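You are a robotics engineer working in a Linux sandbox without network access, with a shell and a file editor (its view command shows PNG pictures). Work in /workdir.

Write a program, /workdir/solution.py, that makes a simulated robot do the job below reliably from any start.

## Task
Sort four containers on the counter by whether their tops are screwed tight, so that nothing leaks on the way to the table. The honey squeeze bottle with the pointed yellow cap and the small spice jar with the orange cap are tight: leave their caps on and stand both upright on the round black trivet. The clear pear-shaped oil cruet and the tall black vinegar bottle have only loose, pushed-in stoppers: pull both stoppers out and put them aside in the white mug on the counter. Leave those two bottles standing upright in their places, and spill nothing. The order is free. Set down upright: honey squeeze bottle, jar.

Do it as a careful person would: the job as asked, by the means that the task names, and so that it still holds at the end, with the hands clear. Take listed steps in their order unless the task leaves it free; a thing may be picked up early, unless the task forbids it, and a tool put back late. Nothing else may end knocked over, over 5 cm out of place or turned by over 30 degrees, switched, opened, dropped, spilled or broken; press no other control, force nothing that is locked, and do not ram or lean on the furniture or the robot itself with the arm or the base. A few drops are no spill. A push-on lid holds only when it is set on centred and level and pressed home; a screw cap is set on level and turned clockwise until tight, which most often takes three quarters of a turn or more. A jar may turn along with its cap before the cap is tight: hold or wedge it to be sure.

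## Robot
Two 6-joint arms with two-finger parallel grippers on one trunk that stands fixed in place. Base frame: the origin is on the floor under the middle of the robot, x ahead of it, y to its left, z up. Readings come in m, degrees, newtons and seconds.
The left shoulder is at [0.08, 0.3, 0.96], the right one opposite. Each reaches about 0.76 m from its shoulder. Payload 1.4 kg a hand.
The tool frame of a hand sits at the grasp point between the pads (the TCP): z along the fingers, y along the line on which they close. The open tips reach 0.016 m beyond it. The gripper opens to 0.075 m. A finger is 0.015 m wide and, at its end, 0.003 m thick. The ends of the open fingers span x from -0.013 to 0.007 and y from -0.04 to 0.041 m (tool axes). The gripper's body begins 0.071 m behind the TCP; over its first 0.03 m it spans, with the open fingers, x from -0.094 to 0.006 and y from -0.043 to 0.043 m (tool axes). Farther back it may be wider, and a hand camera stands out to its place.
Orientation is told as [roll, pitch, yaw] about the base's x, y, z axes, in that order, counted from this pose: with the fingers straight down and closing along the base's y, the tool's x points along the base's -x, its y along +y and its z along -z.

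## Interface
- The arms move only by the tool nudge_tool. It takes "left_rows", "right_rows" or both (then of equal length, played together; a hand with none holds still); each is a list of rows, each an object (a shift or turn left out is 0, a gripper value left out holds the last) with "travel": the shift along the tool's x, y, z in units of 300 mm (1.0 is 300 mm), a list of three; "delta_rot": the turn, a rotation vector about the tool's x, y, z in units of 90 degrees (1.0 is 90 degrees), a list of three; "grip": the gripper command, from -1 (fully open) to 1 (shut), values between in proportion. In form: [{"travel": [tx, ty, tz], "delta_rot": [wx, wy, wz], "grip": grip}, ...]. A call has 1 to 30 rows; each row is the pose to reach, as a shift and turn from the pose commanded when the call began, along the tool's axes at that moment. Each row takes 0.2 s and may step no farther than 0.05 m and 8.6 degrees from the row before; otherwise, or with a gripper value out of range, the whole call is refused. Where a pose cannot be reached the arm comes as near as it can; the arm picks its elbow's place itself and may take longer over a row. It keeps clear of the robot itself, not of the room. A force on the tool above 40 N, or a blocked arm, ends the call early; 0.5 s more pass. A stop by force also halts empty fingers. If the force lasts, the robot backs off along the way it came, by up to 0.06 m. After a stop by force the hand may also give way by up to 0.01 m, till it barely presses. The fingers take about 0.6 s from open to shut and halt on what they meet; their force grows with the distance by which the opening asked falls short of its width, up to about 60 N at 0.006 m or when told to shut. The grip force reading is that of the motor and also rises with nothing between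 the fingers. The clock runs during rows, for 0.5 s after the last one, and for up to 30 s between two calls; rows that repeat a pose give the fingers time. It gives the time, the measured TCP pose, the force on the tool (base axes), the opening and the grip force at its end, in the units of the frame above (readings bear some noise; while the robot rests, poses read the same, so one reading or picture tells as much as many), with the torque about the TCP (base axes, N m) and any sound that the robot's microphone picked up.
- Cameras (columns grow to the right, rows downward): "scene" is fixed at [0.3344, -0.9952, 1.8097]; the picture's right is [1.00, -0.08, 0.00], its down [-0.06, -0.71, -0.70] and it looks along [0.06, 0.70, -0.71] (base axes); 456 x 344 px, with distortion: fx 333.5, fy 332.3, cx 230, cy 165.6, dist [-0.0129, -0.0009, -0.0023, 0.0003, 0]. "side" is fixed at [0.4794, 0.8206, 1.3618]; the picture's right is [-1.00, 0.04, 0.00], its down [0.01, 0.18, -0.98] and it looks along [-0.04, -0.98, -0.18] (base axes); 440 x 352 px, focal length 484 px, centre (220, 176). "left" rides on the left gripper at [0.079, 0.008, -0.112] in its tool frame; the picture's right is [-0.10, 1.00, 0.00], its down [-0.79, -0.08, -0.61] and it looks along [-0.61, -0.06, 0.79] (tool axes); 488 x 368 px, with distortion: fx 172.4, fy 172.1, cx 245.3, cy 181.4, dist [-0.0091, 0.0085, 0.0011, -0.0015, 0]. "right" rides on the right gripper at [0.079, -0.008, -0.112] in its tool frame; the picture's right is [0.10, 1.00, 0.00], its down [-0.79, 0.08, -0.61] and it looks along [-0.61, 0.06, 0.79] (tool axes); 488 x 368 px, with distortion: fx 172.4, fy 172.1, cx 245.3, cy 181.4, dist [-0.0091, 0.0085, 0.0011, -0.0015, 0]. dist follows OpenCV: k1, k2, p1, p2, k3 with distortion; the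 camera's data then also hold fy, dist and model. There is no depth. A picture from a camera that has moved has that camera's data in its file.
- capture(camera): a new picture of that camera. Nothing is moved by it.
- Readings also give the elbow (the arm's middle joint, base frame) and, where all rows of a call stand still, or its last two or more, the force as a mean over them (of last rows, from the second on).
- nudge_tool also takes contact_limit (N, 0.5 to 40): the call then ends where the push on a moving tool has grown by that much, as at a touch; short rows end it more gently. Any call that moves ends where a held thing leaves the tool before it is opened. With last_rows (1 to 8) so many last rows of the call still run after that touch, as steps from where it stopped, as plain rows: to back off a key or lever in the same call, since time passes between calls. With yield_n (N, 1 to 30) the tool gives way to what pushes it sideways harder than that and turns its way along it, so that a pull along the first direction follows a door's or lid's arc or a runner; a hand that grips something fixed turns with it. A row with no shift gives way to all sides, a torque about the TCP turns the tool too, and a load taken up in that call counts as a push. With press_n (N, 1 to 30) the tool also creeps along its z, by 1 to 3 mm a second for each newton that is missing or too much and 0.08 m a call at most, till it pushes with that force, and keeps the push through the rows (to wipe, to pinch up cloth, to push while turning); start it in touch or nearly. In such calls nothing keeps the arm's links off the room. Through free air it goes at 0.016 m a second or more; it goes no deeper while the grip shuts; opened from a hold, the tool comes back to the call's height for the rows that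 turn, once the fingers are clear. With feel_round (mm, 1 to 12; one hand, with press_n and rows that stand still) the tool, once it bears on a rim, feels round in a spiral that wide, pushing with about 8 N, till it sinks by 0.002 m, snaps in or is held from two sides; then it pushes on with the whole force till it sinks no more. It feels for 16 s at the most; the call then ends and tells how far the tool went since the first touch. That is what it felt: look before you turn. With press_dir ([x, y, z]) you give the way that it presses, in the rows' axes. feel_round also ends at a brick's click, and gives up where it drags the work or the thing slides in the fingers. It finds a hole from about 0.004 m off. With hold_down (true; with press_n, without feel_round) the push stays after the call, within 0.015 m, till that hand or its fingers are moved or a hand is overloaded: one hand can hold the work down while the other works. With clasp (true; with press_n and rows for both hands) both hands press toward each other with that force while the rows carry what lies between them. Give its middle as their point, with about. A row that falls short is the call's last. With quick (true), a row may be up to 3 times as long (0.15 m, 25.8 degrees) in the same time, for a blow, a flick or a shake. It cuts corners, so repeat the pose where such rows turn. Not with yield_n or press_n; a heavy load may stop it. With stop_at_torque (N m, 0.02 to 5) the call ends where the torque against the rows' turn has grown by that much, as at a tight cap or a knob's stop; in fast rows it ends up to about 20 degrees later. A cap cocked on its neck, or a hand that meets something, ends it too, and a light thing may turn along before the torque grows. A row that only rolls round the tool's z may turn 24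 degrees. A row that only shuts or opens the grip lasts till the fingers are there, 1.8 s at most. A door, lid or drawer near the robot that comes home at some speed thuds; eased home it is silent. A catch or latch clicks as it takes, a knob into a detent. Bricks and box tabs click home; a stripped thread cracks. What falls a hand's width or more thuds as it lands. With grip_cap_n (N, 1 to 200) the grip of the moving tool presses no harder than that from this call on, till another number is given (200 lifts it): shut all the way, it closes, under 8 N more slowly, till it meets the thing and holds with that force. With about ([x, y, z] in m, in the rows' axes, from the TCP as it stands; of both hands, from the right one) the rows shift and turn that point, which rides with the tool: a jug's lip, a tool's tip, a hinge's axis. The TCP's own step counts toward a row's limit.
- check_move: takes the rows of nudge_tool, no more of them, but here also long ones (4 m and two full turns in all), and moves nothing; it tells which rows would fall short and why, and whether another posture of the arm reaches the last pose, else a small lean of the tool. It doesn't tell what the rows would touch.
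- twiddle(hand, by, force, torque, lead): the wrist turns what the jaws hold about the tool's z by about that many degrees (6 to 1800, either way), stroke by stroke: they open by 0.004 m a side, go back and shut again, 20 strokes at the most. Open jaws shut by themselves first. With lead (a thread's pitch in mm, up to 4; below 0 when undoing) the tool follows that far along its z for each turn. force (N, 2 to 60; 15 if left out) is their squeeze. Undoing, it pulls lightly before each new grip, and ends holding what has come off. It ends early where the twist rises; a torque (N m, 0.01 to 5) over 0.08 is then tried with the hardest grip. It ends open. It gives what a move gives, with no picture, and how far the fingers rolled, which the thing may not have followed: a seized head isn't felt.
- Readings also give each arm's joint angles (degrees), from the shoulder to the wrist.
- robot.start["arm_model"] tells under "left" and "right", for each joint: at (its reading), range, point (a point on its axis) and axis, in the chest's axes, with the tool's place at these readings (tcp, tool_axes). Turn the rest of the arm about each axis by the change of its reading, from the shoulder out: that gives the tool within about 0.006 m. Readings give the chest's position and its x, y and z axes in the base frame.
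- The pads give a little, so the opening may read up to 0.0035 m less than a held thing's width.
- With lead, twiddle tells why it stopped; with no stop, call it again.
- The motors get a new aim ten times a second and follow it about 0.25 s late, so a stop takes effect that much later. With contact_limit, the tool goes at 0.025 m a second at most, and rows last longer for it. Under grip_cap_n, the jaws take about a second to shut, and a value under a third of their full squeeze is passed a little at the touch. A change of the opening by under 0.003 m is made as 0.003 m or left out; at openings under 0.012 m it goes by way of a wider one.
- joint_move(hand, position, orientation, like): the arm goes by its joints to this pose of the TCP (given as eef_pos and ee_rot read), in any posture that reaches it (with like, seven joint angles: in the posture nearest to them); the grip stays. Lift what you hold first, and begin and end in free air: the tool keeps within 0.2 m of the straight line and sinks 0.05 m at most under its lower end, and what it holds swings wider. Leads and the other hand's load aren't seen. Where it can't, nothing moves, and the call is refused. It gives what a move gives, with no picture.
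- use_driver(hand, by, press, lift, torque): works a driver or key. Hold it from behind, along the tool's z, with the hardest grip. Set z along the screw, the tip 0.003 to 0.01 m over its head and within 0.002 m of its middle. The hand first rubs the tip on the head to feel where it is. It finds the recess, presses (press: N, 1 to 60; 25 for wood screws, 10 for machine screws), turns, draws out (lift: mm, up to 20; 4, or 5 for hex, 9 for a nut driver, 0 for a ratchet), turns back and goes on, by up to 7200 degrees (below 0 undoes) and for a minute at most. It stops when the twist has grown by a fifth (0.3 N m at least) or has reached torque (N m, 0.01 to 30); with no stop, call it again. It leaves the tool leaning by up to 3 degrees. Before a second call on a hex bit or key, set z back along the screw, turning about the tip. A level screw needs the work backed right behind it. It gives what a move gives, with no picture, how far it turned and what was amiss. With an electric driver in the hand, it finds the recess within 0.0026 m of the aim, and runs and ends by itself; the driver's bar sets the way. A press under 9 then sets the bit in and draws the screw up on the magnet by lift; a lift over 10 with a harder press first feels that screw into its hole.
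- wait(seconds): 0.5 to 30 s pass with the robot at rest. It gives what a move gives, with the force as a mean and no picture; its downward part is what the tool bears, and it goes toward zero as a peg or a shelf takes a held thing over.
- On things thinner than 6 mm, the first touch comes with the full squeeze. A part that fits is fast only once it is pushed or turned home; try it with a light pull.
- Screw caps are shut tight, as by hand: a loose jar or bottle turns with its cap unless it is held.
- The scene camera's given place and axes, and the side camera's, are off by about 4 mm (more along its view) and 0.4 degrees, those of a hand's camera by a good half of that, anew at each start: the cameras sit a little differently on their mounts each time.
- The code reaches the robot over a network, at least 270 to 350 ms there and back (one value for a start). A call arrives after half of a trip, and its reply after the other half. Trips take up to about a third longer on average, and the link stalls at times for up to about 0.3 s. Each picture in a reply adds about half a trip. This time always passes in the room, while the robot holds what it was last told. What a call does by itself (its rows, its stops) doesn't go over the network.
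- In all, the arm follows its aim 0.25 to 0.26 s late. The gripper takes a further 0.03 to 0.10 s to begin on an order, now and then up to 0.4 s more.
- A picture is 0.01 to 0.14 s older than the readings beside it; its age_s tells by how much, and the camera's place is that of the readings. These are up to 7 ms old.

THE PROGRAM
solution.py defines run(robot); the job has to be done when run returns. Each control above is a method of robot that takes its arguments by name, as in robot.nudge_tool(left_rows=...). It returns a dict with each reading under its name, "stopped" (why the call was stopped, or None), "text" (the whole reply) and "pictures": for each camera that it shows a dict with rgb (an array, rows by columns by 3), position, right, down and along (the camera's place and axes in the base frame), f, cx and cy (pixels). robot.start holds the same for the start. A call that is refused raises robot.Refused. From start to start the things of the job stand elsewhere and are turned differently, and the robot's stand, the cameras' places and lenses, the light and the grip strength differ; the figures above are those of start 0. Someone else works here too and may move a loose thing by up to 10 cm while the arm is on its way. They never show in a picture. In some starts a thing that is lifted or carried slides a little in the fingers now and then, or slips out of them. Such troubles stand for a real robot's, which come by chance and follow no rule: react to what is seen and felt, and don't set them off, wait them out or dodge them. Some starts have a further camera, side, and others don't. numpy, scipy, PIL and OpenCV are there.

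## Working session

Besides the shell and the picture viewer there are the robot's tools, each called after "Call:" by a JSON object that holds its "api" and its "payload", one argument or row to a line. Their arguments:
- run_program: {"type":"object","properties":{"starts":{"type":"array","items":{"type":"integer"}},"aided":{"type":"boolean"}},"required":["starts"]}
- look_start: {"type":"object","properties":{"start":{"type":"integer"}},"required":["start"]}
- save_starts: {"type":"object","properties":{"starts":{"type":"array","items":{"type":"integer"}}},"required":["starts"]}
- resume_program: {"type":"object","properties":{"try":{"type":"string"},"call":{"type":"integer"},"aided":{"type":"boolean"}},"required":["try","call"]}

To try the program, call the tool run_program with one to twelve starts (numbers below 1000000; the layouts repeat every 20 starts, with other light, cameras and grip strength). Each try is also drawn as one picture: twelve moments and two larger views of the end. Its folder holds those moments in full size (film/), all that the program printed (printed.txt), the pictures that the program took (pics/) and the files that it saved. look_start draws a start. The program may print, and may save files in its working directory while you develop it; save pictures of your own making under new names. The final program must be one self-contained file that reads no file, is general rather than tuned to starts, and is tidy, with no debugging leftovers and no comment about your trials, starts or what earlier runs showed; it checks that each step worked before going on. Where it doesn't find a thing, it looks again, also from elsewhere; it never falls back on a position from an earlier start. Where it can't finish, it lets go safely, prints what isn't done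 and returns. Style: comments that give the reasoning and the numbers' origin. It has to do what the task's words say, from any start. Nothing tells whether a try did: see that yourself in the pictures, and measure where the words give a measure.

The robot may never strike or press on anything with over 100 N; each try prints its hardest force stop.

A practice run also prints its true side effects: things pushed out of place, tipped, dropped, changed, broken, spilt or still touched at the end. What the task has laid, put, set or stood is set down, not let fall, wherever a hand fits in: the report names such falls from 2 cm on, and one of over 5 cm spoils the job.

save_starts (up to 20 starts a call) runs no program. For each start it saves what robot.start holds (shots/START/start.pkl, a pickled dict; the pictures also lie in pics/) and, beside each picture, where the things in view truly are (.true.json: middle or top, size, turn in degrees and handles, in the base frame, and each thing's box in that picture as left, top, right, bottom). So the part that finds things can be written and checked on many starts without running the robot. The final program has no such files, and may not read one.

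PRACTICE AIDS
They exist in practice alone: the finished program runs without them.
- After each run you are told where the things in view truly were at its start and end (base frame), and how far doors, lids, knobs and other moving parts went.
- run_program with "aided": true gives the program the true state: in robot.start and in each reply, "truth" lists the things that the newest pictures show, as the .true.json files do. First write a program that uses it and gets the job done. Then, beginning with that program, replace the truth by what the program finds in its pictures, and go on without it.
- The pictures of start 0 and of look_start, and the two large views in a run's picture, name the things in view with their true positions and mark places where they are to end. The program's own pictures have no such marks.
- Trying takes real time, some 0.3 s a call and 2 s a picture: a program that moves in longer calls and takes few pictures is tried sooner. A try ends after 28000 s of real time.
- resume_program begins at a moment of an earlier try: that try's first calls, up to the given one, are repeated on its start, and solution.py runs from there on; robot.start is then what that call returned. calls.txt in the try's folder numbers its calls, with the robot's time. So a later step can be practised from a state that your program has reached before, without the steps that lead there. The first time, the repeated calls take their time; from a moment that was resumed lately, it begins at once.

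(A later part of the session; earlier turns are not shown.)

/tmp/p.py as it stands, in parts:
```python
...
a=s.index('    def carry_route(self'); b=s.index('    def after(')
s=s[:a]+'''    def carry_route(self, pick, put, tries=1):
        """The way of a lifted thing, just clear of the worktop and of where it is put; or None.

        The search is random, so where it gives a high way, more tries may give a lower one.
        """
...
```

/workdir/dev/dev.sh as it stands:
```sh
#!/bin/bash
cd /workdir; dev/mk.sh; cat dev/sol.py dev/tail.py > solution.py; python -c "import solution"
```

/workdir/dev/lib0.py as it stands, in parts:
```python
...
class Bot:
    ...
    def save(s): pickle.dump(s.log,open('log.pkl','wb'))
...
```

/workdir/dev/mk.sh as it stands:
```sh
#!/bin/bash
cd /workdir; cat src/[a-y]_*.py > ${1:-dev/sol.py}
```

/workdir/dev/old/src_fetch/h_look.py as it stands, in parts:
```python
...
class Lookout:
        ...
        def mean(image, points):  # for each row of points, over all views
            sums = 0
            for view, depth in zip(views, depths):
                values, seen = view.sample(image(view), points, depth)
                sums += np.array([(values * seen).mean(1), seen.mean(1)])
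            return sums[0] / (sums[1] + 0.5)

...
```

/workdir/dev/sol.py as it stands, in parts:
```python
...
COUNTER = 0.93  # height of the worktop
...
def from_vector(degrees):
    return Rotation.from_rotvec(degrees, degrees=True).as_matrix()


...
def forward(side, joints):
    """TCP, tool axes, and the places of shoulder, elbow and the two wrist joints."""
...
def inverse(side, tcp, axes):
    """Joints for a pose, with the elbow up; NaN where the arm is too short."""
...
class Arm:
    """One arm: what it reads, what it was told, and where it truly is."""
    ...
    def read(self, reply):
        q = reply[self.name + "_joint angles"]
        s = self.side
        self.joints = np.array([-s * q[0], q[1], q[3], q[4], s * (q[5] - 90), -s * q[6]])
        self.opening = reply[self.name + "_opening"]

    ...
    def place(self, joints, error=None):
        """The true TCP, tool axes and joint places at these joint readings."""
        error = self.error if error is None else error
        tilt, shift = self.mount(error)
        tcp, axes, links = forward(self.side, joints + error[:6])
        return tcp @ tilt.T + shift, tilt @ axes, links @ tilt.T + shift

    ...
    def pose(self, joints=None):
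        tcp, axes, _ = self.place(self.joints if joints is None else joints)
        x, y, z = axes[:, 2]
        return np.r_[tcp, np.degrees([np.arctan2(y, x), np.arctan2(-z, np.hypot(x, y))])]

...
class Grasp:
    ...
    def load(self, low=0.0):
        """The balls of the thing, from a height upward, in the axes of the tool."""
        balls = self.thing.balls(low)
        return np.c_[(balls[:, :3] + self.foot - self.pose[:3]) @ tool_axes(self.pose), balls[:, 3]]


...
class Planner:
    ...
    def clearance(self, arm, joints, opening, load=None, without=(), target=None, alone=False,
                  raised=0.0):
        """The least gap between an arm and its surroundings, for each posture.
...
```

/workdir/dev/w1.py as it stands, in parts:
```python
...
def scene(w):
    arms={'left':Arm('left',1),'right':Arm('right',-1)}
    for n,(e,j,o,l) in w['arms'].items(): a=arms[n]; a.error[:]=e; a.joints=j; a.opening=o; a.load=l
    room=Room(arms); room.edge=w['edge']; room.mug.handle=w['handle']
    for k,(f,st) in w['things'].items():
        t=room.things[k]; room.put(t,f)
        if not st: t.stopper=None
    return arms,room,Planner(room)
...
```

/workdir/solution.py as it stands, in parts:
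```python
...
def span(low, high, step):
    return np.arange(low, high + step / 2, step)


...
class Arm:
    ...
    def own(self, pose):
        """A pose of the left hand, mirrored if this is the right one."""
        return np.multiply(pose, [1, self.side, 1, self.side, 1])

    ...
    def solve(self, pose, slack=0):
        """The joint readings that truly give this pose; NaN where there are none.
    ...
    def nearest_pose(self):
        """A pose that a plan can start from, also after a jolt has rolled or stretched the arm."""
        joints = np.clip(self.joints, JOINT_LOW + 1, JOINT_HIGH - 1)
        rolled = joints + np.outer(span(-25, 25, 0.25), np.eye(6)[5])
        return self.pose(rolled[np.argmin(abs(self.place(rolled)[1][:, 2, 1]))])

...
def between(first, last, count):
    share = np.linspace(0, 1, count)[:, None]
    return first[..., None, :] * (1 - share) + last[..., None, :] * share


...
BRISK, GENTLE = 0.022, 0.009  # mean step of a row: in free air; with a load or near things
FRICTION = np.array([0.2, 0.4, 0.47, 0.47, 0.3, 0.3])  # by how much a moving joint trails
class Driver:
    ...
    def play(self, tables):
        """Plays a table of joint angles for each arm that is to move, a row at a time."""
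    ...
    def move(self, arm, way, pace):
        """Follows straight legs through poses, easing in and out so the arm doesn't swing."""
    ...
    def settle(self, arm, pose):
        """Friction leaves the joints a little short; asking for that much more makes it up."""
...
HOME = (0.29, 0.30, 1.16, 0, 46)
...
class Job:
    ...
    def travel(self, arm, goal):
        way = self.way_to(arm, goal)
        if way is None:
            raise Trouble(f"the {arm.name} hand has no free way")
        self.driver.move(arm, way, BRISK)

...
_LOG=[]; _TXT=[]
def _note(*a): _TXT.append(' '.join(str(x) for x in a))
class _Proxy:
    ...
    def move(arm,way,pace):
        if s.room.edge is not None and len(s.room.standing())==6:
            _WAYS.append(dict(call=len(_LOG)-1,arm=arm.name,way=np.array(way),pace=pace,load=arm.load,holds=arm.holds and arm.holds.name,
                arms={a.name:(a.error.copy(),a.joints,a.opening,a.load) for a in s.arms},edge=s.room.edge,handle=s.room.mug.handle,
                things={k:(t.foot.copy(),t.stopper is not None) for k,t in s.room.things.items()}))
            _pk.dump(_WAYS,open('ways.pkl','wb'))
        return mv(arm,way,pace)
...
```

```bash
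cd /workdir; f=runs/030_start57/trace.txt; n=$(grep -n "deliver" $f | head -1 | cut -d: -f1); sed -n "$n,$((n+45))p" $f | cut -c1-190
```

```text
[151] deliver honey bottle
[151] take r h126 y-12 p0 m1
   grip[152] r 0.069 None -> 0.0688
   move[153] r 1 [ 0.668 -0.062  1.096] [-12.   0.] miss [-0.9 -0.8  5.4  0.2 -0.4] w0.00 o68.8
   look[156]  mug [2,-3,0] jar [3,-1,0] hon [2,-2,0] vin [1,-1,0] tri [-2,-3,0] cru [3,-1,0]
   locate honey bottle [-0.  -1.1  0. ]
   move[158] r 2 [ 0.746 -0.08   1.056] [-12.   0.] miss [-0.7 -0.8  6.6  0.1 -0.3] w0.00 o68.8
   settle[163] [ 0.2 -0.8 -0.1 -0.  -0.1]
   look[166]  mug [3,-3,0] jar [4,-2,0] hon [2,-3,0] vin [2,-2,0] tri [-1,-3,0] cru [4,-1,0]
   locate honey bottle [-1.6 -2.7 -0.6]
   settle[168] [-0.7  0.1  1.8  0.  -0.1]
   grip[169] r 0 15 -> 0.0258
[169] carry right r h126 y6 p0 m6
  !! 170 ['stopped in row 4 (right hand): the held thing left the tool; the commanded pose is now the measured one']
PRINT Trouble with the honey bottle: stopped in row 4 (right hand): the held thing left the tool; the commanded pose is now the measured one.
[170] recover
[170] free_hand left
[170] free_hand right
[170] stand_down right
PRINT While freeing the right hand: the right arm can't reach a pose on its way.
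[170] free_hand left
[170] free_hand right
[170] stand_down right
PRINT While freeing the right hand: the right arm can't reach a pose on its way.
[170] free_hand left
[170] free_hand right
[170] stand_down right
PRINT While freeing the right hand: the right arm can't reach a pose on its way.
   look[174]  mug [3,-3,0] jar [3,-1,0] hon [-3,-5,38] vin [2,-2,0] cru [5,-1,0]
[174] deliver spice jar
PRINT Trouble with the spice jar: no hand can bring the spice jar to where it is to go.
[174] recover
[174] free_hand left
[174] free_hand right
[174] stand_down right
PRINT While freeing the right hand: the right arm can't reach a pose on its way.
[174] free_hand left
[174] free_hand right
[174] stand_down right
PRINT While freeing the right hand: the right arm can't reach a pose on its way.
[174] free_hand left
[174] free_hand right
[174] stand_down right
PRINT While freeing the right hand: the right arm can't reach a pose on its way.
   look[178]  mug [2,-3,0] jar [3,-1,0] hon [-2,-5,38] vin [2,-2,0] cru [5,-1,0]
[178] deliver honey bottle
```

```bash
cd /workdir; f=runs/030_start77/trace.txt; n=$(grep -n "deliver spice" $f | head -1 | cut -d: -f1); sed -n "$n,$((n+42))p" $f | cut -c1-190
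```

```text
[193] deliver spice jar
[193] take l h97 y-15 p5 m-5
   grip[194] l 0.063 None -> 0.0633
   move[196] l 2 [0.687 0.036 1.027] [-15.   5.] miss [ 0.8  0.3  6.3  0.1 -0.7] w0.00 o63.3
   look[199]  mug [1,-5,0] jar [2,-3,0] hon [1,-3,0] vin [1,-3,0] cru [0,-2,0]
   locate spice jar [-0.1  0.5  0.2]
  !! 201 ['stops so far: 1', 'stopped in row 11 (left hand): the arm was blocked (hand on something outside); the commanded pose is now the measured one']
PRINT Trouble with the spice jar: stopped in row 11 (left hand): the arm was blocked (hand on something outside); the commanded pose is now the measured one.
[201] recover
[201] free_hand left
  !! 202 ['stops so far: 1']
  !! 203 ['stops so far: 1']
   move[203] l 2 [0.29 0.3  1.16] [ 0. 46.] miss [ 0.2  0.2  1.2 -0.3 -0.7] w0.00 o63.3
[203] free_hand right
[203] free_hand left
[203] free_hand right
[203] free_hand left
[203] free_hand right
   look[207]  mug [1,-4,0] jar [2,-2,0] hon [1,-2,0] vin [1,-2,0] tri [-2,-3,0] cru [0,-1,0]
[207] deliver spice jar
[207] take l h97 y-14 p5 m-5
  !! 208 ['stops so far: 1']
   grip[208] l 0.063 None -> 0.0633
  !! 209 ['stops so far: 1']
  !! 210 ['stops so far: 1']
   move[210] l 2 [0.687 0.036 1.027] [-14.   5.] miss [ 2.2  0.3  7.  -0.  -0.5] w0.00 o63.3
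   look[213]  mug [1,-4,0] jar [2,-3,0] hon [1,-3,0] vin [1,-3,0] cru [1,-2,0]
   locate spice jar [-0.2  0.2  0.5]
  !! 214 ['stops so far: 1']
  !! 215 ['stops so far: 2', 'stopped in row 11 (left hand): the arm was blocked (hand on something outside); the commanded pose is now the measured one']
PRINT Trouble with the spice jar: stopped in row 11 (left hand): the arm was blocked (hand on something outside); the commanded pose is now the measured one.
[215] recover
[215] free_hand left
  !! 216 ['stops so far: 2']
  !! 217 ['stops so far: 2']
  !! 218 ['stops so far: 2']
   move[218] l 3 [0.29 0.3  1.16] [ 0. 46.] miss [-3.2  2.6  4.2 -0.9 -1.2] w0.00 o63.3
[218] free_hand right
[218] free_hand left
[218] free_hand right
[218] free_hand left
[218] free_hand right
   look[222]  mug [1,-5,0] jar [2,-3,0] hon [1,-3,0] vin [1,-3,0] tri [-3,-3,0] cru [0,-2,0]
```

```bash
cd /workdir; cat > dev/t18.py <<'EOF'
import sys,pickle; sys.path.insert(0,'dev')
from w1 import *
r=sys.argv[1]; L=pickle.load(open(f'runs/{r}/log.pkl','rb')); W=pickle.load(open(f'runs/{r}/ways.pkl','rb'))
name=sys.argv[2]
for i in eval(sys.argv[3]):
    w=[w for w in W if w['call']<=i][-1]; arms,room,P=scene(w); a=arms[name]; k,kw,rep=L[i]
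    if k!='nudge_tool': continue
    a.read(rep); tcp,ax,_=a.place(a.joints); rows=kw.get(name+'_rows',[])
    print(i,len(rows),'t%.1f'%rep['time'],'q',a.joints.round(1),'pose',(a.pose()*[1e3,1e3,1e3,1,1]).round(1),'cam %.1f'%(((tcp+ax@[0.086,0,-0.124])[2]-COUNTER)*1000),'F',rep[name+'_contact_force'],'clr %.0f'%(P.clearance(a,a.joints[None],a.opening,without=[room.things['jar'],room.things['honey']])[0]*1000),(rep['stopped'] or '')[:30])
EOF
python dev/t18.py 030_start77 left "range(195,216)"; grep -n "blocked" runs/030_start77/trace.txt runs/030_start97/trace.txt | grep '!!' | cut -c1-110; python dev/t18.py 030_start57 right "range(157,171)"
```

```text
195 23 t439.4 q [-28.8  20.4 101.  -21.7   7.2  -3.3] pose [ 584.5   36.1 1028.   -21.3   13.5] cam 43.4 F [-6.4, 4.0, -1.4] clr 32 
196 8 t441.8 q [-25.5  40.2  77.6 -27.3  11.1  -2.6] pose [ 687.9   36.3 1033.3  -14.4    4.3] cam 26.9 F [-10.7, 5.1, -0.8] clr 24 
200 3 t446.0 q [-25.7  40.4  77.9 -27.2  11.   -2.5] pose [ 686.7   33.8 1028.   -14.7    4.9] cam 23.0 F [0.8, -1.4, 1.2] clr 16 
201 11 t449.5 q [-24.2  65.8  25.7  -5.2   9.5  -2.5] pose [ 761.3   14.2 1070.6  -14.8    0.2] cam 55.1 F [-8.7, 4.6, -1.5] clr 16 stopped in row 11 (left hand):
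202 11 t453.5 q [-37.2  34.5  62.7   5.2  41.1 -12.8] pose [ 615.2   10.5 1102.4    5.1   12. ] cam 114.0 F [8.2, -5.6, 4.0] clr 72 
203 23 t458.9 q [  1.3 -28.8  89.9  70.4  -1.3  -0.7] pose [ 290.2  300.2 1161.2   -0.3   45.3] cam 258.9 F [0.1, -1.5, -1.8] clr 161 
208 3 t492.5 q [  1.4 -28.9  89.7  70.5  -1.3  -0.7] pose [ 289.1  301.  1162.5   -0.2   45.2] cam 259.8 F [1.3, -1.0, -0.5] clr 161 
209 21 t498.6 q [-33.4  12.4 109.5 -23.6  16.9  -5.5] pose [ 544.1   38.6 1043.5  -16.1   11.7] cam 54.4 F [-2.9, 2.2, -0.7] clr 52 
210 9 t501.3 q [-25.4  40.4  77.  -26.8  10.9  -2.4] pose [ 689.3   36.6 1034.   -14.5    4.5] cam 27.9 F [-0.3, -1.2, 0.9] clr 25 
214 3 t505.6 q [-25.5  40.4  78.  -27.3  11.1  -2.7] pose [ 687.8   36.2 1027.5  -14.4    5. ] cam 22.6 F [4.1, -1.5, 0.2] clr 15 
215 11 t509.1 q [-24.   66.1  26.9  -5.4   9.5  -2.3] pose [ 763.1   16.6 1057.4  -14.6    1.6] cam 44.8 F [-6.0, 1.7, -2.9] clr 11 stopped in row 11 (left hand):
runs/030_start77/trace.txt:152:  !! 201 ['stops so far: 1', 'stopped in row 11 (left hand): the arm was blocke
runs/030_start77/trace.txt:175:  !! 215 ['stops so far: 2', 'stopped in row 11 (left hand): the arm was blocke
runs/030_start77/trace.txt:223:  !! 244 ['stops so far: 3', 'stopped in row 11 (left hand): the arm was blocke
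runs/030_start77/trace.txt:248:  !! 260 ['stops so far: 4', 'stopped in row 11 (left hand): the arm was blocke
runs/030_start97/trace.txt:124:  !! 161 ['stops so far: 1', 'stopped in row 2 (left hand): the arm was blocked
runs/030_start97/trace.txt:260:  !! 254 ['stops so far: 2', 'stopped in row 2 (left hand): the arm was blocked
runs/030_start97/trace.txt:284:  !! 269 ['stops so far: 3', 'stopped in row 11 (left hand): the arm was blocke
runs/030_start97/trace.txt:320:  !! 295 ['stops so far: 4', 'stopped in row 2 (left hand): the arm was blocked
157 3 t345.5 q [ 32.5  41.8  64.8 -17.1 -46.    0.4] pose [ 667.6  -65.  1098.1  -12.1   -0.4] cam 81.3 F [0.7, 0.4, 1.8] clr 49 
158 12 t348.8 q [ 27.2  65.2  29.8  -5.5 -40.4   0.4] pose [ 745.5  -80.6 1062.6  -11.8   -0.3] cam 45.9 F [-8.7, -3.4, -2.4] clr 20 
159 2 t350.1 q [ 27.2  65.5  30.   -6.  -40.5   0.5] pose [ 746.3  -80.4 1059.2  -11.9   -0.3] cam 42.5 F [-5.8, -2.6, 0.0] clr 21 
160 2 t351.4 q [ 27.3  66.9  28.4  -4.8 -40.6   0.4] pose [ 747.3  -79.  1050.5  -11.9    0.5] cam 35.6 F [-13.7, -7.0, -1.8] clr 15 
161 2 t352.6 q [ 27.3  66.8  29.8  -5.8 -40.5   0.4] pose [ 747.6  -78.6 1044.2  -11.8    0.7] cam 29.8 F [0.7, -0.1, -0.8] clr 10 
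162 2 t353.9 q [ 27.2  66.3  30.3  -5.7 -40.5   0.5] pose [ 747.2  -80.1 1046.   -11.9    0.8] cam 31.7 F [7.6, 4.2, -0.7] clr 11 
163 2 t355.2 q [ 27.2  65.6  30.3  -6.1 -40.5   0.3] pose [ 746.4  -80.5 1056.   -11.9   -0.1] cam 39.8 F [9.0, 4.2, 0.7] clr 18 
167 2 t359.9 q [ 27.3  63.2  34.4  -8.2 -40.6   0.6] pose [ 742.9  -80.9 1060.   -11.9   -0.4] cam 43.1 F [1.0, 0.0, -1.4] clr 20 
168 2 t361.2 q [ 27.2  62.9  35.3  -8.5 -40.5   0.6] pose [ 742.8  -82.1 1057.5  -11.9   -0.2] cam 41.2 F [0.7, 1.2, -0.2] clr 18 
169 3 t365.6 q [ 27.2  62.7  36.1  -9.  -40.5   0.5] pose [ 743.7  -81.7 1055.   -11.8   -0. ] cam 39.0 F [-2.3, -1.4, 0.0] clr 19 
170 4 t369.5 q [ 27.3  64.9  25.6  -4.  -40.5   0.3] pose [ 744.1  -79.8 1093.8  -11.7   -2.6] cam 72.3 F [5.2, 3.4, 2.1] clr 25 stopped in row 4 (right hand):
```

```bash
cd /workdir; f=runs/030_start97/trace.txt; n=$(grep -n "deliver spice" $f | head -1 | cut -d: -f1); tail -n +$n $f | grep -v "stops so far: .'\]" | grep -v -E "free_hand|look\[|recover" | cut -c1-150 | head -70
```

```text
[140] deliver spice jar
[140] take l h97 y-14 p5 m-3
   grip[141] l 0.063 None -> 0.0632
   move[143] l 2 [0.687 0.041 1.027] [-14.   5.] miss [ 0.2  0.1  4.6  0.1 -0.5] w0.00 o63.2
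   locate spice jar [ 0.1 -0.2  0.5]
   move[148] l 2 [0.766 0.022 1.028] [-14.   5.] miss [-1.5  0.4 17.2  0.1 -1.5] w0.00 o63.2
   settle[153] [-1.1  1.1 -2.1 -0.   0.7]
   locate spice jar [0.7 0.2 0.2]
  !! 161 ['stops so far: 1', 'stopped in row 2 (left hand): the arm was blocked (hand on something outside); the commanded pose is now the measured on
PRINT Trouble with the spice jar: stopped in row 2 (left hand): the arm was blocked (hand on something outside); the commanded pose is now the measure
   move[165] l 4 [0.29 0.3  1.16] [ 0. 46.] miss [ 1.  -0.1  1.   0.4 -0. ] w0.00 o63.2
[169] uncork oil cruet
[169] take l h115 y-2 p0 m25
   grip[170] l 0.075 None -> 0.075
   move[171] l 1 [0.563 0.285 1.045] [-2.  0.] miss [-0.5  0.8 -0.7  0.1  0.5] w0.00 o75.0
   locate oil cruet [0.4 0.3 0. ]
   move[176] l 2 [0.644 0.283 1.045] [-2.  0.] miss [-0.8 -0.2  0.7  0.1 -0.2] w0.00 o75.0
   settle[176] [-0.8 -0.2  0.7  0.1 -0.2]
   locate oil cruet [-1.9  0.1  1.6]
   settle[179] [ 2.2 -0.2 -1.2  0.1 -0.2]
   grip[180] l 0 45 -> 0.0428
[180] carry left l h115 y-34 p0 m25
   move[181] l 1 [0.641 0.283 1.063] [-2.  0.] miss [ 0.4 -0.9 -9.1 -0.1  0.8] w4.40 o42.8
   move[182] l 1 [0.641 0.283 1.063] [-2.  0.] miss [ 0.7  0.8 -4.2  0.2  0.4] w4.91 o42.8
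   move[183] l 1 [0.545 0.232 1.063] [-27.   0.] miss [ 1.9  0.7  0.6  0.2 -0.1] w4.91 o42.8
   move[184] l 1 [0.513 0.187 1.063] [-29.   0.] miss [ 2.7  0.4  1.6  0.1 -0.3] w4.91 o39.8
   move[185] l 1 [0.519 0.11  1.063] [-25.   0.] miss [-0.2 -1.2  5.5  0.  -0.9] w4.91 o39.8
   move[186] l 1 [0.571 0.047 1.063] [-34.   0.] miss [ 1.  -0.6  7.5  0.  -0.9] w4.91 o39.8
   move[190] l 1 [0.571 0.047 1.045] [-34.   0.] miss [ 0.5  0.3  9.8  0.1 -1.4] w4.91 o39.8
[190] stand_down left
   move[191] l 1 [0.571 0.047 1.055] [-34.   0.] miss [ 1.7 -0.7 -3.4  0.1  0.8] w-1.00 o39.8
[192] pull oil cruet left r h228 y65 p8 m24
   grip[193] r 0.06 None -> 0.0598
   move[194] r 1 [ 0.534 -0.018  1.158] [65.  8.] miss [ 1.7 -1.   4.  -0.2 -0.6] w0.00 o59.8
   locate oil cruet [0.2 0.8 1.4]
   move[199] r 2 [0.571 0.055 1.159] [65.  8.] miss [ 1.6 -1.6  6.8 -0.1 -0.3] w0.00 o59.8
   settle[200] [ 1.6  0.  -1.  -0.1  0. ]
   locate oil cruet [-0.8  1.   0. ]
   settle[206] [-0.7 -0.5 -0.6 -0.1 -0. ]
   grip[207] r 0 60 -> 0.0242
[209] release right  
   move[211] r 2 [ 0.62  -0.124  1.082] [17. 35.] miss [ 1.9 -2.4  6.2 -0.1 -0.9] w0.00 o24.0
   locate mug [ 4.3 -2.2  0.3]
   move[215] r 1 [ 0.625 -0.126  1.042] [17. 35.] miss [ 4.4 -0.5 -1.1 -0.1 -0.2] w0.00 o24.0
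   settle[217] [ 0.7  0.6  0.4  0.1 -0.2]
   grip[218] r 0.036 None -> 0.036
   move[219] r 1 [ 0.62  -0.124  1.082] [17. 35.] miss [ 1.8  0.   4.6 -0.3 -0.9] w0.00 o36.0
   grip[220] r 0 None -> 0.0
   move[221] r 1 [ 0.29 -0.3   1.16] [-0. 46.] miss [ 0.2 -0.8 -1.2 -0.  -0.7] w0.00 o0.0
[221] carry left l h115 y-2 p0 m25
   move[222] l 1 [0.573 0.046 1.07 ] [-34.   0.] miss [ 1.1 -0.3 -7.   0.   0.9] w4.40 o39.8
   move[223] l 1 [0.573 0.046 1.07 ] [-34.   0.] miss [ 2.2 -0.3 -0.2  0.1 -0.6] w4.80 o37.6
   move[224] l 1 [0.53  0.107 1.07 ] [-8.  0.] miss [ 1.5 -2.2 -0.6 -0.1 -0.1] w4.80 o37.6
   move[225] l 1 [0.509 0.159 1.07 ] [-7.  0.] miss [ 1.9 -1.3  2.2 -0.2 -0.3] w4.80 o37.6
   move[226] l 1 [0.534 0.227 1.07 ] [-18.   0.] miss [ 0.4  0.2  1.1  0.1 -0.3] w4.80 o37.6
   move[227] l 1 [0.641 0.283 1.07 ] [-2.  0.] miss [-0.  -0.4  6.1 -0.  -0.9] w4.80 o37.6
   move[231] l 1 [0.641 0.283 1.054] [-2.  0.] miss [ 0.4 -1.2  4.8 -0.1 -0.8] w4.80 o37.6
[231] stand_down left
   move[232] l 1 [0.642 0.282 1.059] [-2.  0.] miss [ 0.1 -1.1 -2.7 -0.1 -0.1] w-1.00 o37.6
[233] let_go left 
   grip[234] l 0.075 None -> 0.0748
   move[235] l 1 [0.561 0.286 1.047] [-2.  0.] miss [ 0.8 -0.2 -3.3 -0.   0.7] w0.00 o74.8
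   move[239] l 1 [0.29 0.3  1.16] [ 0. 46.] miss [ 1.1 -1.4 -1.1  0.   0.3] w0.00 o74.8
[243] deliver spice jar
[243] take l h97 y-14 p5 m-3
   grip[244] l 0.063 None -> 0.0634
   move[247] l 3 [0.689 0.041 1.027] [-14.   5.] miss [-0.5  1.3  3.1 -0.  -0.1] w0.00 o63.4
   locate spice jar [-0.1 -1.   0.1]
   move[252] l 2 [0.766 0.021 1.027] [-14.   5.] miss [-1.7 -0.5 19.3  0.2 -2.1] w0.00 o63.4
  !! 254 ['stops so far: 2', 'stopped in row 2 (left hand): the arm was blocked (hand on something outside); the commanded pose is now the measured on
```

```bash
cd /workdir; cat > dev/t19.py <<'EOF'
"""Commanded joints (from the rows) against measured ones."""
import sys,pickle; sys.path.insert(0,'dev')
from sol import *
np.set_printoptions(precision=1,suppress=True,linewidth=190)
def cmds(f,name):
    L=pickle.load(open(f,'rb')); a=Arm(name,1 if name=='left' else -1); a.read(L[0][2]); p,R,_=forward(a.side,a.joints)
    for i,(k,kw,rep) in enumerate(L):
        if k!='nudge_tool' or name+'_rows' not in kw: continue
        rows=kw[name+'_rows']; q0=a.joints; a.read(rep)
        P=np.array([p+R@np.array(r.get('travel',[0,0,0]))*0.3 for r in rows]); RR=np.array([R@from_vector(np.array(r.get('delta_rot',[0,0,0.]))*90) for r in rows])
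        Q=inverse(a.side,np.vstack([p,P]),np.concatenate([R[None],RR])); p,R=P[-1],RR[-1]
        yield i,Q,q0,a.joints,rep
        if rep['stopped'] or 'out of reach' in rep['text']: p,R,_=forward(a.side,a.joints)
if __name__=='__main__':
    S=eval(sys.argv[3])
    for i,Q,q0,q,rep in cmds(f'runs/{sys.argv[1]}/log.pkl',sys.argv[2]):
        if i in S:
            print(i,'t%.1f'%rep['time'],'told',Q[-1,1:4],'meas-told',(q-Q[-1])[1:4],'dz %.0f'%((forward(1,q)[0]-forward(1,Q[-1])[0])[2]*1000),'elbow rows',Q[:,2],(rep['stopped'] or '')[:20])
EOF
python dev/t19.py 030_start77 left "[196,200,201,214,215,*range(228,232),243,244,259,260]"; echo; python dev/t19.py 030_start97 left "[*range(147,162),*range(251,255),269,*range(283,296)]"; echo;  python dev/t19.py 030_start57 right "range(157,171)"
```

```text
196 t441.8 told [ 40.9  77.5 -27.7] meas-told [-0.7  0.1  0.4] dz 5 elbow rows [100.7  99.8  97.2  93.1  88.   82.9  79.   77.5  77.5] 
200 t446.0 told [ 40.6  78.7 -27.3] meas-told [-0.2 -0.8  0.1] dz 8 elbow rows [77.5 78.4 78.7 78.7] 
201 t449.5 told [69.  25.1 -2.5] meas-told [-3.2  0.6 -2.7] dz 47 elbow rows [78.7 76.9 74.6 70.9 65.8 59.5 52.3 44.4 36.2 28.7 25.1 25.1] stopped in row 11 (l
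214 t505.6 told [ 39.9  78.7 -27.8] meas-told [ 0.5 -0.7  0.5] dz -2 elbow rows [77.7 78.1 78.7 78.7] 
215 t509.1 told [69.1 24.9 -2.5] meas-told [-3.   2.  -2.9] dz 33 elbow rows [78.7 77.  74.7 70.9 65.8 59.5 52.3 44.3 36.1 28.6 24.9 24.9] stopped in row 11 (l
229 t567.2 told [ 40.8  78.5 -27.7] meas-told [-1.6 -0.  -0.1] dz 18 elbow rows [77.7 78.2 78.4 78.5 78.5] 
230 t570.2 told [69.5 24.  -2. ] meas-told [-4.   3.4 -3.7] dz 38 elbow rows [78.5 76.8 74.5 70.7 65.6 59.3 52.  44.  35.7 27.9 24.  24. ] 
231 t574.1 told [40.1 38.2 18.5] meas-told [-0.4 -0.5 -0.4] dz 10 elbow rows [24.  30.3 35.5 40.3 43.7 44.9 43.3 41.2 39.1 38.2 38.2] 
243 t627.0 told [ 40.7  77.6 -26.8] meas-told [-1.5  0.3 -0.3] dz 16 elbow rows [77.6 77.9 77.7 77.6 77.6] 
244 t630.5 told [69.3 24.3 -2.2] meas-told [-2.7  0.8 -2.2] dz 38 elbow rows [77.6 76.8 74.5 70.8 65.7 59.4 52.1 44.1 35.8 28.2 24.3 24.3] stopped in row 11 (l
259 t689.5 told [ 40.8  78.5 -27.7] meas-told [-1.  -1.1  0.3] dz 19 elbow rows [78.6 78.  78.3 78.5 78.5] 
260 t693.0 told [69.6 23.9 -2. ] meas-told [-3.2  0.1 -2.6] dz 51 elbow rows [78.5 76.8 74.5 70.7 65.6 59.3 52.  44.  35.6 27.9 23.9 23.9] stopped in row 11 (l

147 t348.9 told [ 40.1  79.4 -27.1] meas-told [-0.5 -0.3 -0.4] dz 10 elbow rows [78.8 79.4 79.4 79.4] 
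148 t352.0 told [66.8 29.6 -4.6] meas-told [-1.7  0.5 -0.8] dz 20 elbow rows [79.4 77.9 75.7 72.  67.  60.9 53.9 46.3 38.8 32.4 29.6 29.6] 
149 t353.3 told [68.1 29.5 -4.3] meas-told [-1.   0.2 -0.8] dz 14 elbow rows [29.6 29.5 29.5] 
150 t354.5 told [67.4 29.9 -4.3] meas-told [-0.2 -0.5 -0.6] dz 9 elbow rows [29.5 29.9 29.9] 
151 t355.8 told [66.6 30.5 -4.4] meas-told [ 0.1 -0.1 -1. ] dz 3 elbow rows [29.9 30.5 30.5] 
152 t357.1 told [66.3 30.2 -4.1] meas-told [ 0.   0.7 -1.1] dz -2 elbow rows [30.5 30.2 30.2] 
153 t358.3 told [66.3 29.3 -4. ] meas-told [-0.3  1.3 -0.5] dz -5 elbow rows [30.2 29.3 29.3] 
157 t362.8 told [67.7 26.8 -3.7] meas-told [-1.5  2.  -1.4] dz 9 elbow rows [29.3 26.8 26.8] 
158 t364.1 told [68.9 26.2 -2.7] meas-told [-0.5  0.7 -1.1] dz 5 elbow rows [26.8 26.2 26.2] 
159 t365.4 told [67.9 27.4 -3.1] meas-told [ 0.4 -0.3 -0.7] dz 0 elbow rows [26.2 27.4 27.4] 
160 t366.6 told [66.9 28.5 -3.5] meas-told [ 1.6 -2.   0.2] dz -4 elbow rows [27.4 28.5 28.5] 
161 t368.4 told [65.8 30.1 -4.4] meas-told [ 0.4  0.6 -0.1] dz -9 elbow rows [28.5 30.1 30.1] stopped in row 2 (le
251 t582.7 told [ 40.3  78.5 -27.8] meas-told [-0.8  0.5  0.4] dz 3 elbow rows [78.6 78.6 78.5 78.5] 
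252 t585.8 told [67.4 28.4 -4.1] meas-told [-2.   1.2 -1.7] dz 22 elbow rows [78.5 77.7 75.4 71.7 66.7 60.5 53.5 45.8 38.1 31.4 28.4 28.4] 
253 t587.0 told [69.  27.7 -2.9] meas-told [-1.2 -0.1 -1.1] dz 21 elbow rows [28.4 27.7 27.7] 
254 t588.8 told [68.2 29.  -3.5] meas-told [-0.6 -0.8 -0. ] dz 15 elbow rows [27.7 29.  29. ] stopped in row 2 (le
269 t650.4 told [66.9 29.4 -4.6] meas-told [-0.7 -3.1 -1.2] dz 40 elbow rows [78.8 77.9 75.6 71.9 67.  60.8 53.8 46.3 38.7 32.2 29.4 29.4] stopped in row 11 (l
283 t709.0 told [ 40.4  78.4 -27. ] meas-told [-1.7  0.7 -0.5] dz 15 elbow rows [78.6 79.  78.6 78.4 78.4] 
284 t712.0 told [67.5 28.2 -4. ] meas-told [-2.3  1.  -1.3] dz 26 elbow rows [78.4 77.6 75.3 71.6 66.6 60.4 53.4 45.7 37.9 31.2 28.2 28.2] 
285 t713.3 told [69.4 27.7 -3.2] meas-told [-1.6  0.3 -0.4] dz 19 elbow rows [28.2 27.7 27.7] 
286 t714.6 told [68.7 28.3 -4.1] meas-told [-0.5 -1.4  0.8] dz 15 elbow rows [27.7 28.3 28.3] 
287 t715.9 told [67.6 30.1 -5.2] meas-told [-0.1 -1.6  1. ] dz 10 elbow rows [28.3 30.1 30.1] 
288 t717.1 told [67.2 30.3 -5.5] meas-told [ 0.  -1.   0.6] dz 5 elbow rows [30.1 30.3 30.3] 
289 t718.5 told [67.1 29.7 -5.1] meas-told [ 0.  -0.2 -0.2] dz 2 elbow rows [30.3 29.7 29.7] 
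293 t722.8 told [67.  29.  -4.4] meas-told [-0.3  1.  -0.8] dz -2 elbow rows [29.7 29.  29. ] 
294 t724.0 told [67.2 27.8 -3.7] meas-told [-1.  -0.7 -0.1] dz 20 elbow rows [29.  27.8 27.8] 
295 t725.8 told [68.  29.6 -4.5] meas-told [-0.8  0.  -1.2] dz 16 elbow rows [27.8 29.6 29.6] stopped in row 2 (le

157 t345.5 told [ 42.4  64.9 -17. ] meas-told [-0.6 -0.1 -0.1] dz 8 elbow rows [63.3 64.6 64.9 64.9] 
158 t348.8 told [66.1 29.5 -5.3] meas-told [-0.9  0.3 -0.2] dz 9 elbow rows [64.9 63.6 62.4 60.3 57.5 53.9 49.6 44.8 39.7 34.9 31.  29.5 29.5] 
159 t350.1 told [66.7 29.6 -5.6] meas-told [-1.2  0.4 -0.4] dz 12 elbow rows [29.5 29.6 29.6] 
160 t351.4 told [66.9 29.5 -5.3] meas-told [ 0.  -1.1  0.5] dz 7 elbow rows [29.6 29.5 29.5] 
161 t352.6 told [65.7 31.1 -6.3] meas-told [ 1.1 -1.3  0.5] dz -5 elbow rows [29.5 31.1 31.1] 
162 t353.9 told [64.7 31.2 -6.2] meas-told [ 1.6 -0.9  0.5] dz -15 elbow rows [31.1 31.2 31.2] 
163 t355.2 told [64.1 30.8 -6.3] meas-told [ 1.5 -0.5  0.2] dz -15 elbow rows [31.2 30.8 30.8] 
167 t359.9 told [61.7 35.4 -8.5] meas-told [ 1.5 -1.   0.3] dz -10 elbow rows [30.8 35.4 35.4] 
168 t361.2 told [61.8 35.9 -8.6] meas-told [ 1.1 -0.6  0.1] dz -9 elbow rows [35.4 35.9 35.9] 
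169 t365.6 told [61.8 35.9 -8.6] meas-told [ 0.9  0.2 -0.4] dz -11 elbow rows [35.9 35.9 35.9 35.9] 
170 t369.5 told [64.7 27.  -4. ] meas-told [ 0.2 -1.4 -0. ] dz 8 elbow rows [35.9 33.5 29.5 27.  27. ] stopped in row 4 (ri
```

```bash
cd /workdir; cat > dev/t20.py <<'EOF'
from t19 import *
import glob
rows=[]
for f in sorted(glob.glob('runs/02[1-7]*/log.pkl')+glob.glob('runs/030*/log.pkl')):
    for name in ('left','right'):
        for i,Q,q0,q,rep in cmds(f,name):
            if len(Q)>6 and not rep['stopped'] and not np.isnan(Q).any() and (rep[name+'_grip_force']<3 or rep[name+'_opening']<0.001) and abs(Q[-1]-Q[-2]).max()<0.01:
                rows.append(np.r_[Q[-1],Q[-3]-Q[-4],q-Q[-1]])
R=np.array(rows); np.save('/tmp/lag.npy',R); print(len(R))
for lo,hi in ((20,28),(28,33),(33,40),(40,50),(50,65),(65,80),(80,100),(100,140)):
    m=(R[:,2]>=lo)&(R[:,2]<hi)&(R[:,1]>10); out=f'elbow {lo}-{hi} n={m.sum()}'
    for j in (1,2,3):
        for s in (1,-1):
            k=m&(s*R[:,6+j]>0.1); out+=f' | j{j}{"+" if s>0 else "-"} '+(f'{R[k,12+j].mean():.2f}~{R[k,12+j].std():.2f}' if k.sum() else '')
    print(out)
EOF
python dev/t20.py
```

```text
789
elbow 20-28 n=4 | j1+ -2.81~1.09 | j1-  | j2+  | j2- 2.33~0.96 | j3+ -2.38~1.08 | j3- 
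elbow 28-33 n=11 | j1+ -1.02~0.97 | j1-  | j2+  | j2- 0.33~1.57 | j3+ -0.59~0.84 | j3- 
elbow 33-40 n=11 | j1+ -0.74~0.78 | j1- -0.39~0.00 | j2+  | j2- 0.46~1.42 | j3+ -0.65~0.64 | j3- 
elbow 40-50 n=36 | j1+ -0.85~0.29 | j1- 0.93~0.40 | j2+ -0.94~0.67 | j2- 0.79~0.57 | j3+ -0.58~0.63 | j3- -0.14~0.00
elbow 50-65 n=93 | j1+ -0.67~0.29 | j1- 0.50~0.75 | j2+ -0.97~0.41 | j2- 0.47~0.59 | j3+ -0.41~0.46 | j3- 0.36~0.41
elbow 65-80 n=87 | j1+ -0.64~0.30 | j1- 0.87~0.22 | j2+ -0.50~0.41 | j2- 0.49~0.34 | j3+ -0.35~0.29 | j3- 0.38~0.33
elbow 80-100 n=80 | j1+ -0.73~0.25 | j1- 0.87~0.29 | j2+ -0.51~0.23 | j2- 0.57~0.25 | j3+ -0.60~0.27 | j3- 0.56~0.31
elbow 100-140 n=46 | j1+ -0.60~0.13 | j1- 0.82~0.13 | j2+ -0.49~0.12 | j2- 0.59~0.18 | j3+ -0.63~0.25 | j3- 0.66~0.25
```

```bash
cd /workdir; cat > dev/e11.py <<'EOF'


# ---- experiment: stretching an arm in free air, fast and slow
def _work(s):
    P,room,D=s.planner,s.room,s.driver; arm=s.arms[1]
    def show(tag,want):
        _note('EXP',tag,'q-want',np.round((arm.joints-want)[1:4],2),'q-told',np.round((arm.joints-arm.told)[1:4],2),'dz',round((arm.pose()-arm.pose(want))[2]*1000,1),'F',_LOG[-1][2]['right_contact_force'])
    def rest(tag,want,n=3):
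        show(tag,want)
        for _ in range(n): arm.read(s.robot.wait(seconds=0.5)); show('   wait',want)
    for elbow in (30,25):
        xs=span(0.7,0.85,0.0005); c=np.c_[xs,np.tile([-0.3,1.09,0,5],(len(xs),1))]; q=arm.solve(c)
        goal=c[np.nanargmin(abs(q[:,2]-elbow))]; want=arm.solve(goal); before=goal-[0.08,0,0,0,0]; _note('EXP goal',goal,want)
        s.travel(arm,before); D.settle(arm,before)
        for step in (None,None,3,1.5,1.5,0.8):
            try:
                if step is None: D.move(arm,[before,goal],GENTLE)
                else:
                    fine=arm.solve(between(before,goal,200)); n=int(abs(fine[0,2]-fine[-1,2])/step*1.57)
                    e=fine[0,2]+(fine[-1,2]-fine[0,2])*(1-np.cos(np.pi*np.r_[np.arange(1,n+1)/n,1]))/2
                    J=np.array([np.interp(-e,-fine[:,2],fine[:,j]) for j in range(6)]).T
                    D.play({arm:J+FRICTION*np.sign(fine[-1]-fine[-20])*(abs(fine[-1]-fine[-20])>0.3)})
            except Trouble as t: _note('EXP',t)
            rest(f'elbow {elbow} step {step}',want)
            try: D.move(arm,[arm.nearest_pose(),before],GENTLE)
            except Trouble as t: _note('EXP',t)
    s.travel(arm,arm.own(HOME))
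Job.work=_work
EOF
dev/dev.sh; cat dev/e11.py >> solution.py; python -c "import solution"
```

```text
(no output)
```

Call:
{"api": "run_program", "payload": {
  "starts": [77],
  "aided": true
}}

```text
start 77: the program ran to its end; ended at 256 s after 87 calls; force stops 0; side effects: none; picture: runs/031_start77/film.png
truly, at the start (base frame, m): honey bottle middle [0.738, -0.075, 0.997], turned -155.0 degrees; trivet top [0.664, -0.3, 0.948], turned 96.0 degrees; turmeric jar middle [0.757, 0.02, 0.98], turned 70.0 degrees; olive oil cruet middle [0.636, 0.28, 1.047], turned 145.0 degrees; olive oil cruet stopper middle [0.636, 0.28, 1.184], turned 145.0 degrees; white mug middle [0.605, -0.119, 0.981], turned -19.0 degrees; balsamic vinegar bottle middle [0.583, 0.16, 1.062], turned 121.0 degrees; balsamic vinegar bottle stopper middle [0.583, 0.16, 1.21], turned 121.0 degrees; trivet middle [0.664, -0.3, 0.939], turned 96.0 degrees; far right drawer middle [0.718, -0.303, 0.806], slid to 0.0 (shut 0.0, open 0.38); rear right burner knob middle [0.458, 0.624, 0.774], turned to 0.0 degrees (shut 0.0, open 180.0); right top drawer middle [0.718, 0.164, 0.806], slid to 0.0 (shut 0.0, open 0.38); glass butter dish middle [0.835, -0.31, 0.936], turned -96.0 degrees; butter middle [0.835, -0.307, 0.95], turned -96.0 degrees; butter dish cover middle [0.835, -0.31, 0.961], turned -96.0 degrees; honey bottle cap middle [0.738, -0.075, 1.075], turned -155.0 degrees
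truly, at the end (base frame, m): honey bottle middle [0.738, -0.075, 0.997], turned -155.0 degrees; trivet top [0.664, -0.3, 0.948], turned 96.0 degrees; turmeric jar middle [0.757, 0.02, 0.98], turned 70.0 degrees; olive oil cruet middle [0.636, 0.28, 1.047], turned 145.0 degrees; olive oil cruet stopper middle [0.636, 0.28, 1.184], turned 145.0 degrees; white mug middle [0.605, -0.119, 0.981], turned -19.0 degrees; balsamic vinegar bottle middle [0.583, 0.16, 1.062], turned 121.0 degrees; balsamic vinegar bottle stopper middle [0.583, 0.16, 1.21], turned 121.0 degrees; trivet middle [0.664, -0.3, 0.939], turned 96.0 degrees
truly, parts that move: far right drawer slides from 0 (shut) to 380 (open) mm: 0 at the start, 0 to 0 on the way, 0 at the end; rear right burner knob turns from 0 (shut) to 180 (open) degrees: 0 at the start, 0 to 0 on the way, 0 at the end; right top drawer slides from 0 (shut) to 380 (open) mm: 0 at the start, 0 to 0 on the way, 0 at the end
Not done: the vinegar bottle still has its stopper; the oil cruet still has its stopper; the honey bottle is not on the trivet; the spice jar is not on the trivet.
```

```bash
cd /workdir; grep -E "EXP|!!" runs/031_start77/trace.txt | cut -c1-150
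```

```text
EXP goal [ 0.789 -0.3    1.09   0.     5.   ] [ 1.55938206 59.6290719  30.25901156  5.13576158 -3.41542966  0.35323318]
EXP elbow 30 step None q-want [-0.43  0.04  0.16] q-told [-0.83  0.51 -0.31] dz 4.3 F [1.8, -0.1, 0.9]
EXP    wait q-want [-0.43  0.04  0.16] q-told [-0.83  0.51 -0.31] dz 4.3 F [-1.6, 0.3, 0.6]
EXP    wait q-want [-0.43  0.04  0.16] q-told [-0.83  0.51 -0.31] dz 4.3 F [-2.1, -0.2, 0.4]
EXP    wait q-want [-0.43  0.04  0.16] q-told [-0.83  0.51 -0.31] dz 4.3 F [-1.9, 0.2, 0.0]
EXP elbow 30 step None q-want [-1.43  2.34 -1.44] q-told [-1.83  2.81 -1.91] dz 3.9 F [-10.2, 0.1, -1.4]
EXP    wait q-want [-1.43  2.34 -1.44] q-told [-1.83  2.81 -1.91] dz 3.9 F [-8.3, 0.3, -2.5]
EXP    wait q-want [-1.13  1.94 -1.34] q-told [-1.53  2.41 -1.81] dz 3.1 F [-16.6, -0.1, -3.5]
EXP    wait q-want [-1.13  1.84 -1.34] q-told [-1.53  2.31 -1.81] dz 4.0 F [-9.6, -0.4, -1.9]
EXP elbow 30 step 3 q-want [-0.23 -0.36  0.26] q-told [-0.63  0.11 -0.21] dz 4.7 F [-8.6, -0.8, -2.5]
EXP    wait q-want [-0.23 -0.36  0.26] q-told [-0.63  0.11 -0.21] dz 4.7 F [-8.1, -0.4, -1.9]
EXP    wait q-want [-0.23 -0.36  0.26] q-told [-0.63  0.11 -0.21] dz 4.7 F [-8.5, -0.2, -2.2]
EXP    wait q-want [-0.23 -0.36  0.26] q-told [-0.63  0.11 -0.21] dz 4.7 F [-7.8, 0.0, -1.0]
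EXP elbow 30 step 1.5 q-want [ 0.87 -2.56  1.36] q-told [ 0.47 -2.09  0.89] dz 5.1 F [-13.7, 0.6, -3.6]
EXP    wait q-want [ 0.87 -2.56  1.36] q-told [ 0.47 -2.09  0.89] dz 5.1 F [-7.7, 0.2, -1.8]
EXP    wait q-want [ 0.87 -2.56  1.36] q-told [ 0.47 -2.09  0.89] dz 5.1 F [-7.1, -0.1, -1.5]
EXP    wait q-want [ 0.87 -2.56  1.36] q-told [ 0.47 -2.09  0.89] dz 5.1 F [-7.0, -0.8, -1.2]
EXP elbow 30 step 1.5 q-want [-0.43 -0.06  0.26] q-told [-0.83  0.41 -0.21] dz 4.7 F [-8.4, 0.5, -0.5]
EXP    wait q-want [-0.43 -0.06  0.26] q-told [-0.83  0.41 -0.21] dz 4.7 F [-7.5, 0.4, -1.4]
EXP    wait q-want [-0.43 -0.06  0.26] q-told [-0.83  0.41 -0.21] dz 4.7 F [-6.9, 0.2, -0.4]
EXP    wait q-want [-0.43 -0.16  0.26] q-told [-0.83  0.31 -0.21] dz 5.5 F [-7.1, -0.7, -1.7]
EXP elbow 30 step 0.8 q-want [-0.23 -0.56  0.46] q-told [-0.63 -0.09 -0.01] dz 5.6 F [-7.6, -0.9, -1.6]
EXP    wait q-want [-0.23 -0.56  0.46] q-told [-0.63 -0.09 -0.01] dz 5.6 F [-7.9, 0.1, -1.9]
EXP    wait q-want [-0.23 -0.56  0.46] q-told [-0.63 -0.09 -0.01] dz 5.6 F [-8.3, -1.2, -1.5]
EXP    wait q-want [-0.23 -0.56  0.46] q-told [-0.63 -0.09 -0.01] dz 5.6 F [-8.1, 0.0, -1.6]
EXP goal [ 0.792 -0.3    1.09   0.     5.   ] [ 1.55600501 62.16426183 25.32954275  7.53003666 -3.41207048  0.35288616]
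EXP elbow 25 step None q-want [-0.66  0.27 -0.13] q-told [-1.06  0.74 -0.6 ] dz 6.5 F [-7.3, 0.1, -1.8]
EXP    wait q-want [-0.66  0.27 -0.13] q-told [-1.06  0.74 -0.6 ] dz 6.5 F [-7.9, -0.7, -1.4]
EXP    wait q-want [-0.66  0.27 -0.13] q-told [-1.06  0.74 -0.6 ] dz 6.5 F [-7.5, 0.3, -1.9]
EXP    wait q-want [-0.66  0.27 -0.13] q-told [-1.06  0.74 -0.6 ] dz 6.5 F [-6.2, -0.7, -1.2]
EXP elbow 25 step None q-want [ 0.34 -1.33  0.57] q-told [-0.06 -0.86  0.1 ] dz 4.6 F [-7.2, -0.1, -1.2]
EXP    wait q-want [ 0.34 -1.33  0.57] q-told [-0.06 -0.86  0.1 ] dz 4.6 F [-1.5, 0.0, -0.5]
EXP    wait q-want [ 0.44 -1.43  0.57] q-told [ 0.04 -0.96  0.1 ] dz 4.2 F [-4.7, -0.3, -0.1]
EXP    wait q-want [ 0.44 -1.43  0.57] q-told [ 0.04 -0.96  0.1 ] dz 4.2 F [-4.0, -0.4, -0.5]
EXP elbow 25 step 3 q-want [-0.06 -0.63  0.27] q-told [-0.46 -0.16 -0.2 ] dz 4.9 F [-8.0, -1.1, -1.6]
EXP    wait q-want [-0.06 -0.73  0.27] q-told [-0.46 -0.26 -0.2 ] dz 5.8 F [-7.3, 0.3, -1.8]
EXP    wait q-want [-0.06 -0.73  0.27] q-told [-0.46 -0.26 -0.2 ] dz 5.8 F [-6.1, -0.8, -1.5]
EXP    wait q-want [-0.06 -0.73  0.27] q-told [-0.46 -0.26 -0.2 ] dz 5.8 F [-6.5, -0.3, -0.8]
EXP elbow 25 step 1.5 q-want [ 0.44 -1.63  1.17] q-told [ 0.04 -1.16  0.7 ] dz 3.4 F [1.8, -0.4, 1.2]
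EXP    wait q-want [ 0.44 -1.63  1.17] q-told [ 0.04 -1.16  0.7 ] dz 3.4 F [1.7, 0.3, 1.0]
EXP    wait q-want [ 0.44 -1.63  1.17] q-told [ 0.04 -1.16  0.7 ] dz 3.4 F [1.4, 0.3, 1.2]
EXP    wait q-want [ 0.44 -1.63  1.17] q-told [ 0.04 -1.16  0.7 ] dz 3.4 F [1.8, 0.1, 1.1]
EXP elbow 25 step 1.5 q-want [-0.56  0.37 -0.23] q-told [-0.96  0.84 -0.7 ] dz 4.9 F [-7.3, -0.4, -1.9]
EXP    wait q-want [-0.56  0.27 -0.23] q-told [-0.96  0.74 -0.7 ] dz 5.7 F [-6.9, -0.8, -0.3]
EXP    wait q-want [-0.56  0.27 -0.23] q-told [-0.96  0.74 -0.7 ] dz 5.7 F [-6.9, -0.3, -1.6]
EXP    wait q-want [-0.56  0.27 -0.23] q-told [-0.96  0.74 -0.7 ] dz 5.7 F [-6.7, 0.6, -1.4]
EXP elbow 25 step 0.8 q-want [ 0.04  0.97 -0.33] q-told [-0.36  1.44 -0.8 ] dz -7.2 F [5.7, 0.5, 0.5]
EXP    wait q-want [ 0.04  0.97 -0.33] q-told [-0.36  1.44 -0.8 ] dz -7.2 F [4.4, -0.3, 1.4]
EXP    wait q-want [ 0.04  0.97 -0.33] q-told [-0.36  1.44 -0.8 ] dz -7.2 F [5.7, -0.1, 1.3]
EXP    wait q-want [ 0.04  0.97 -0.33] q-told [-0.36  1.44 -0.8 ] dz -7.2 F [4.6, 1.1, 0.8]
```

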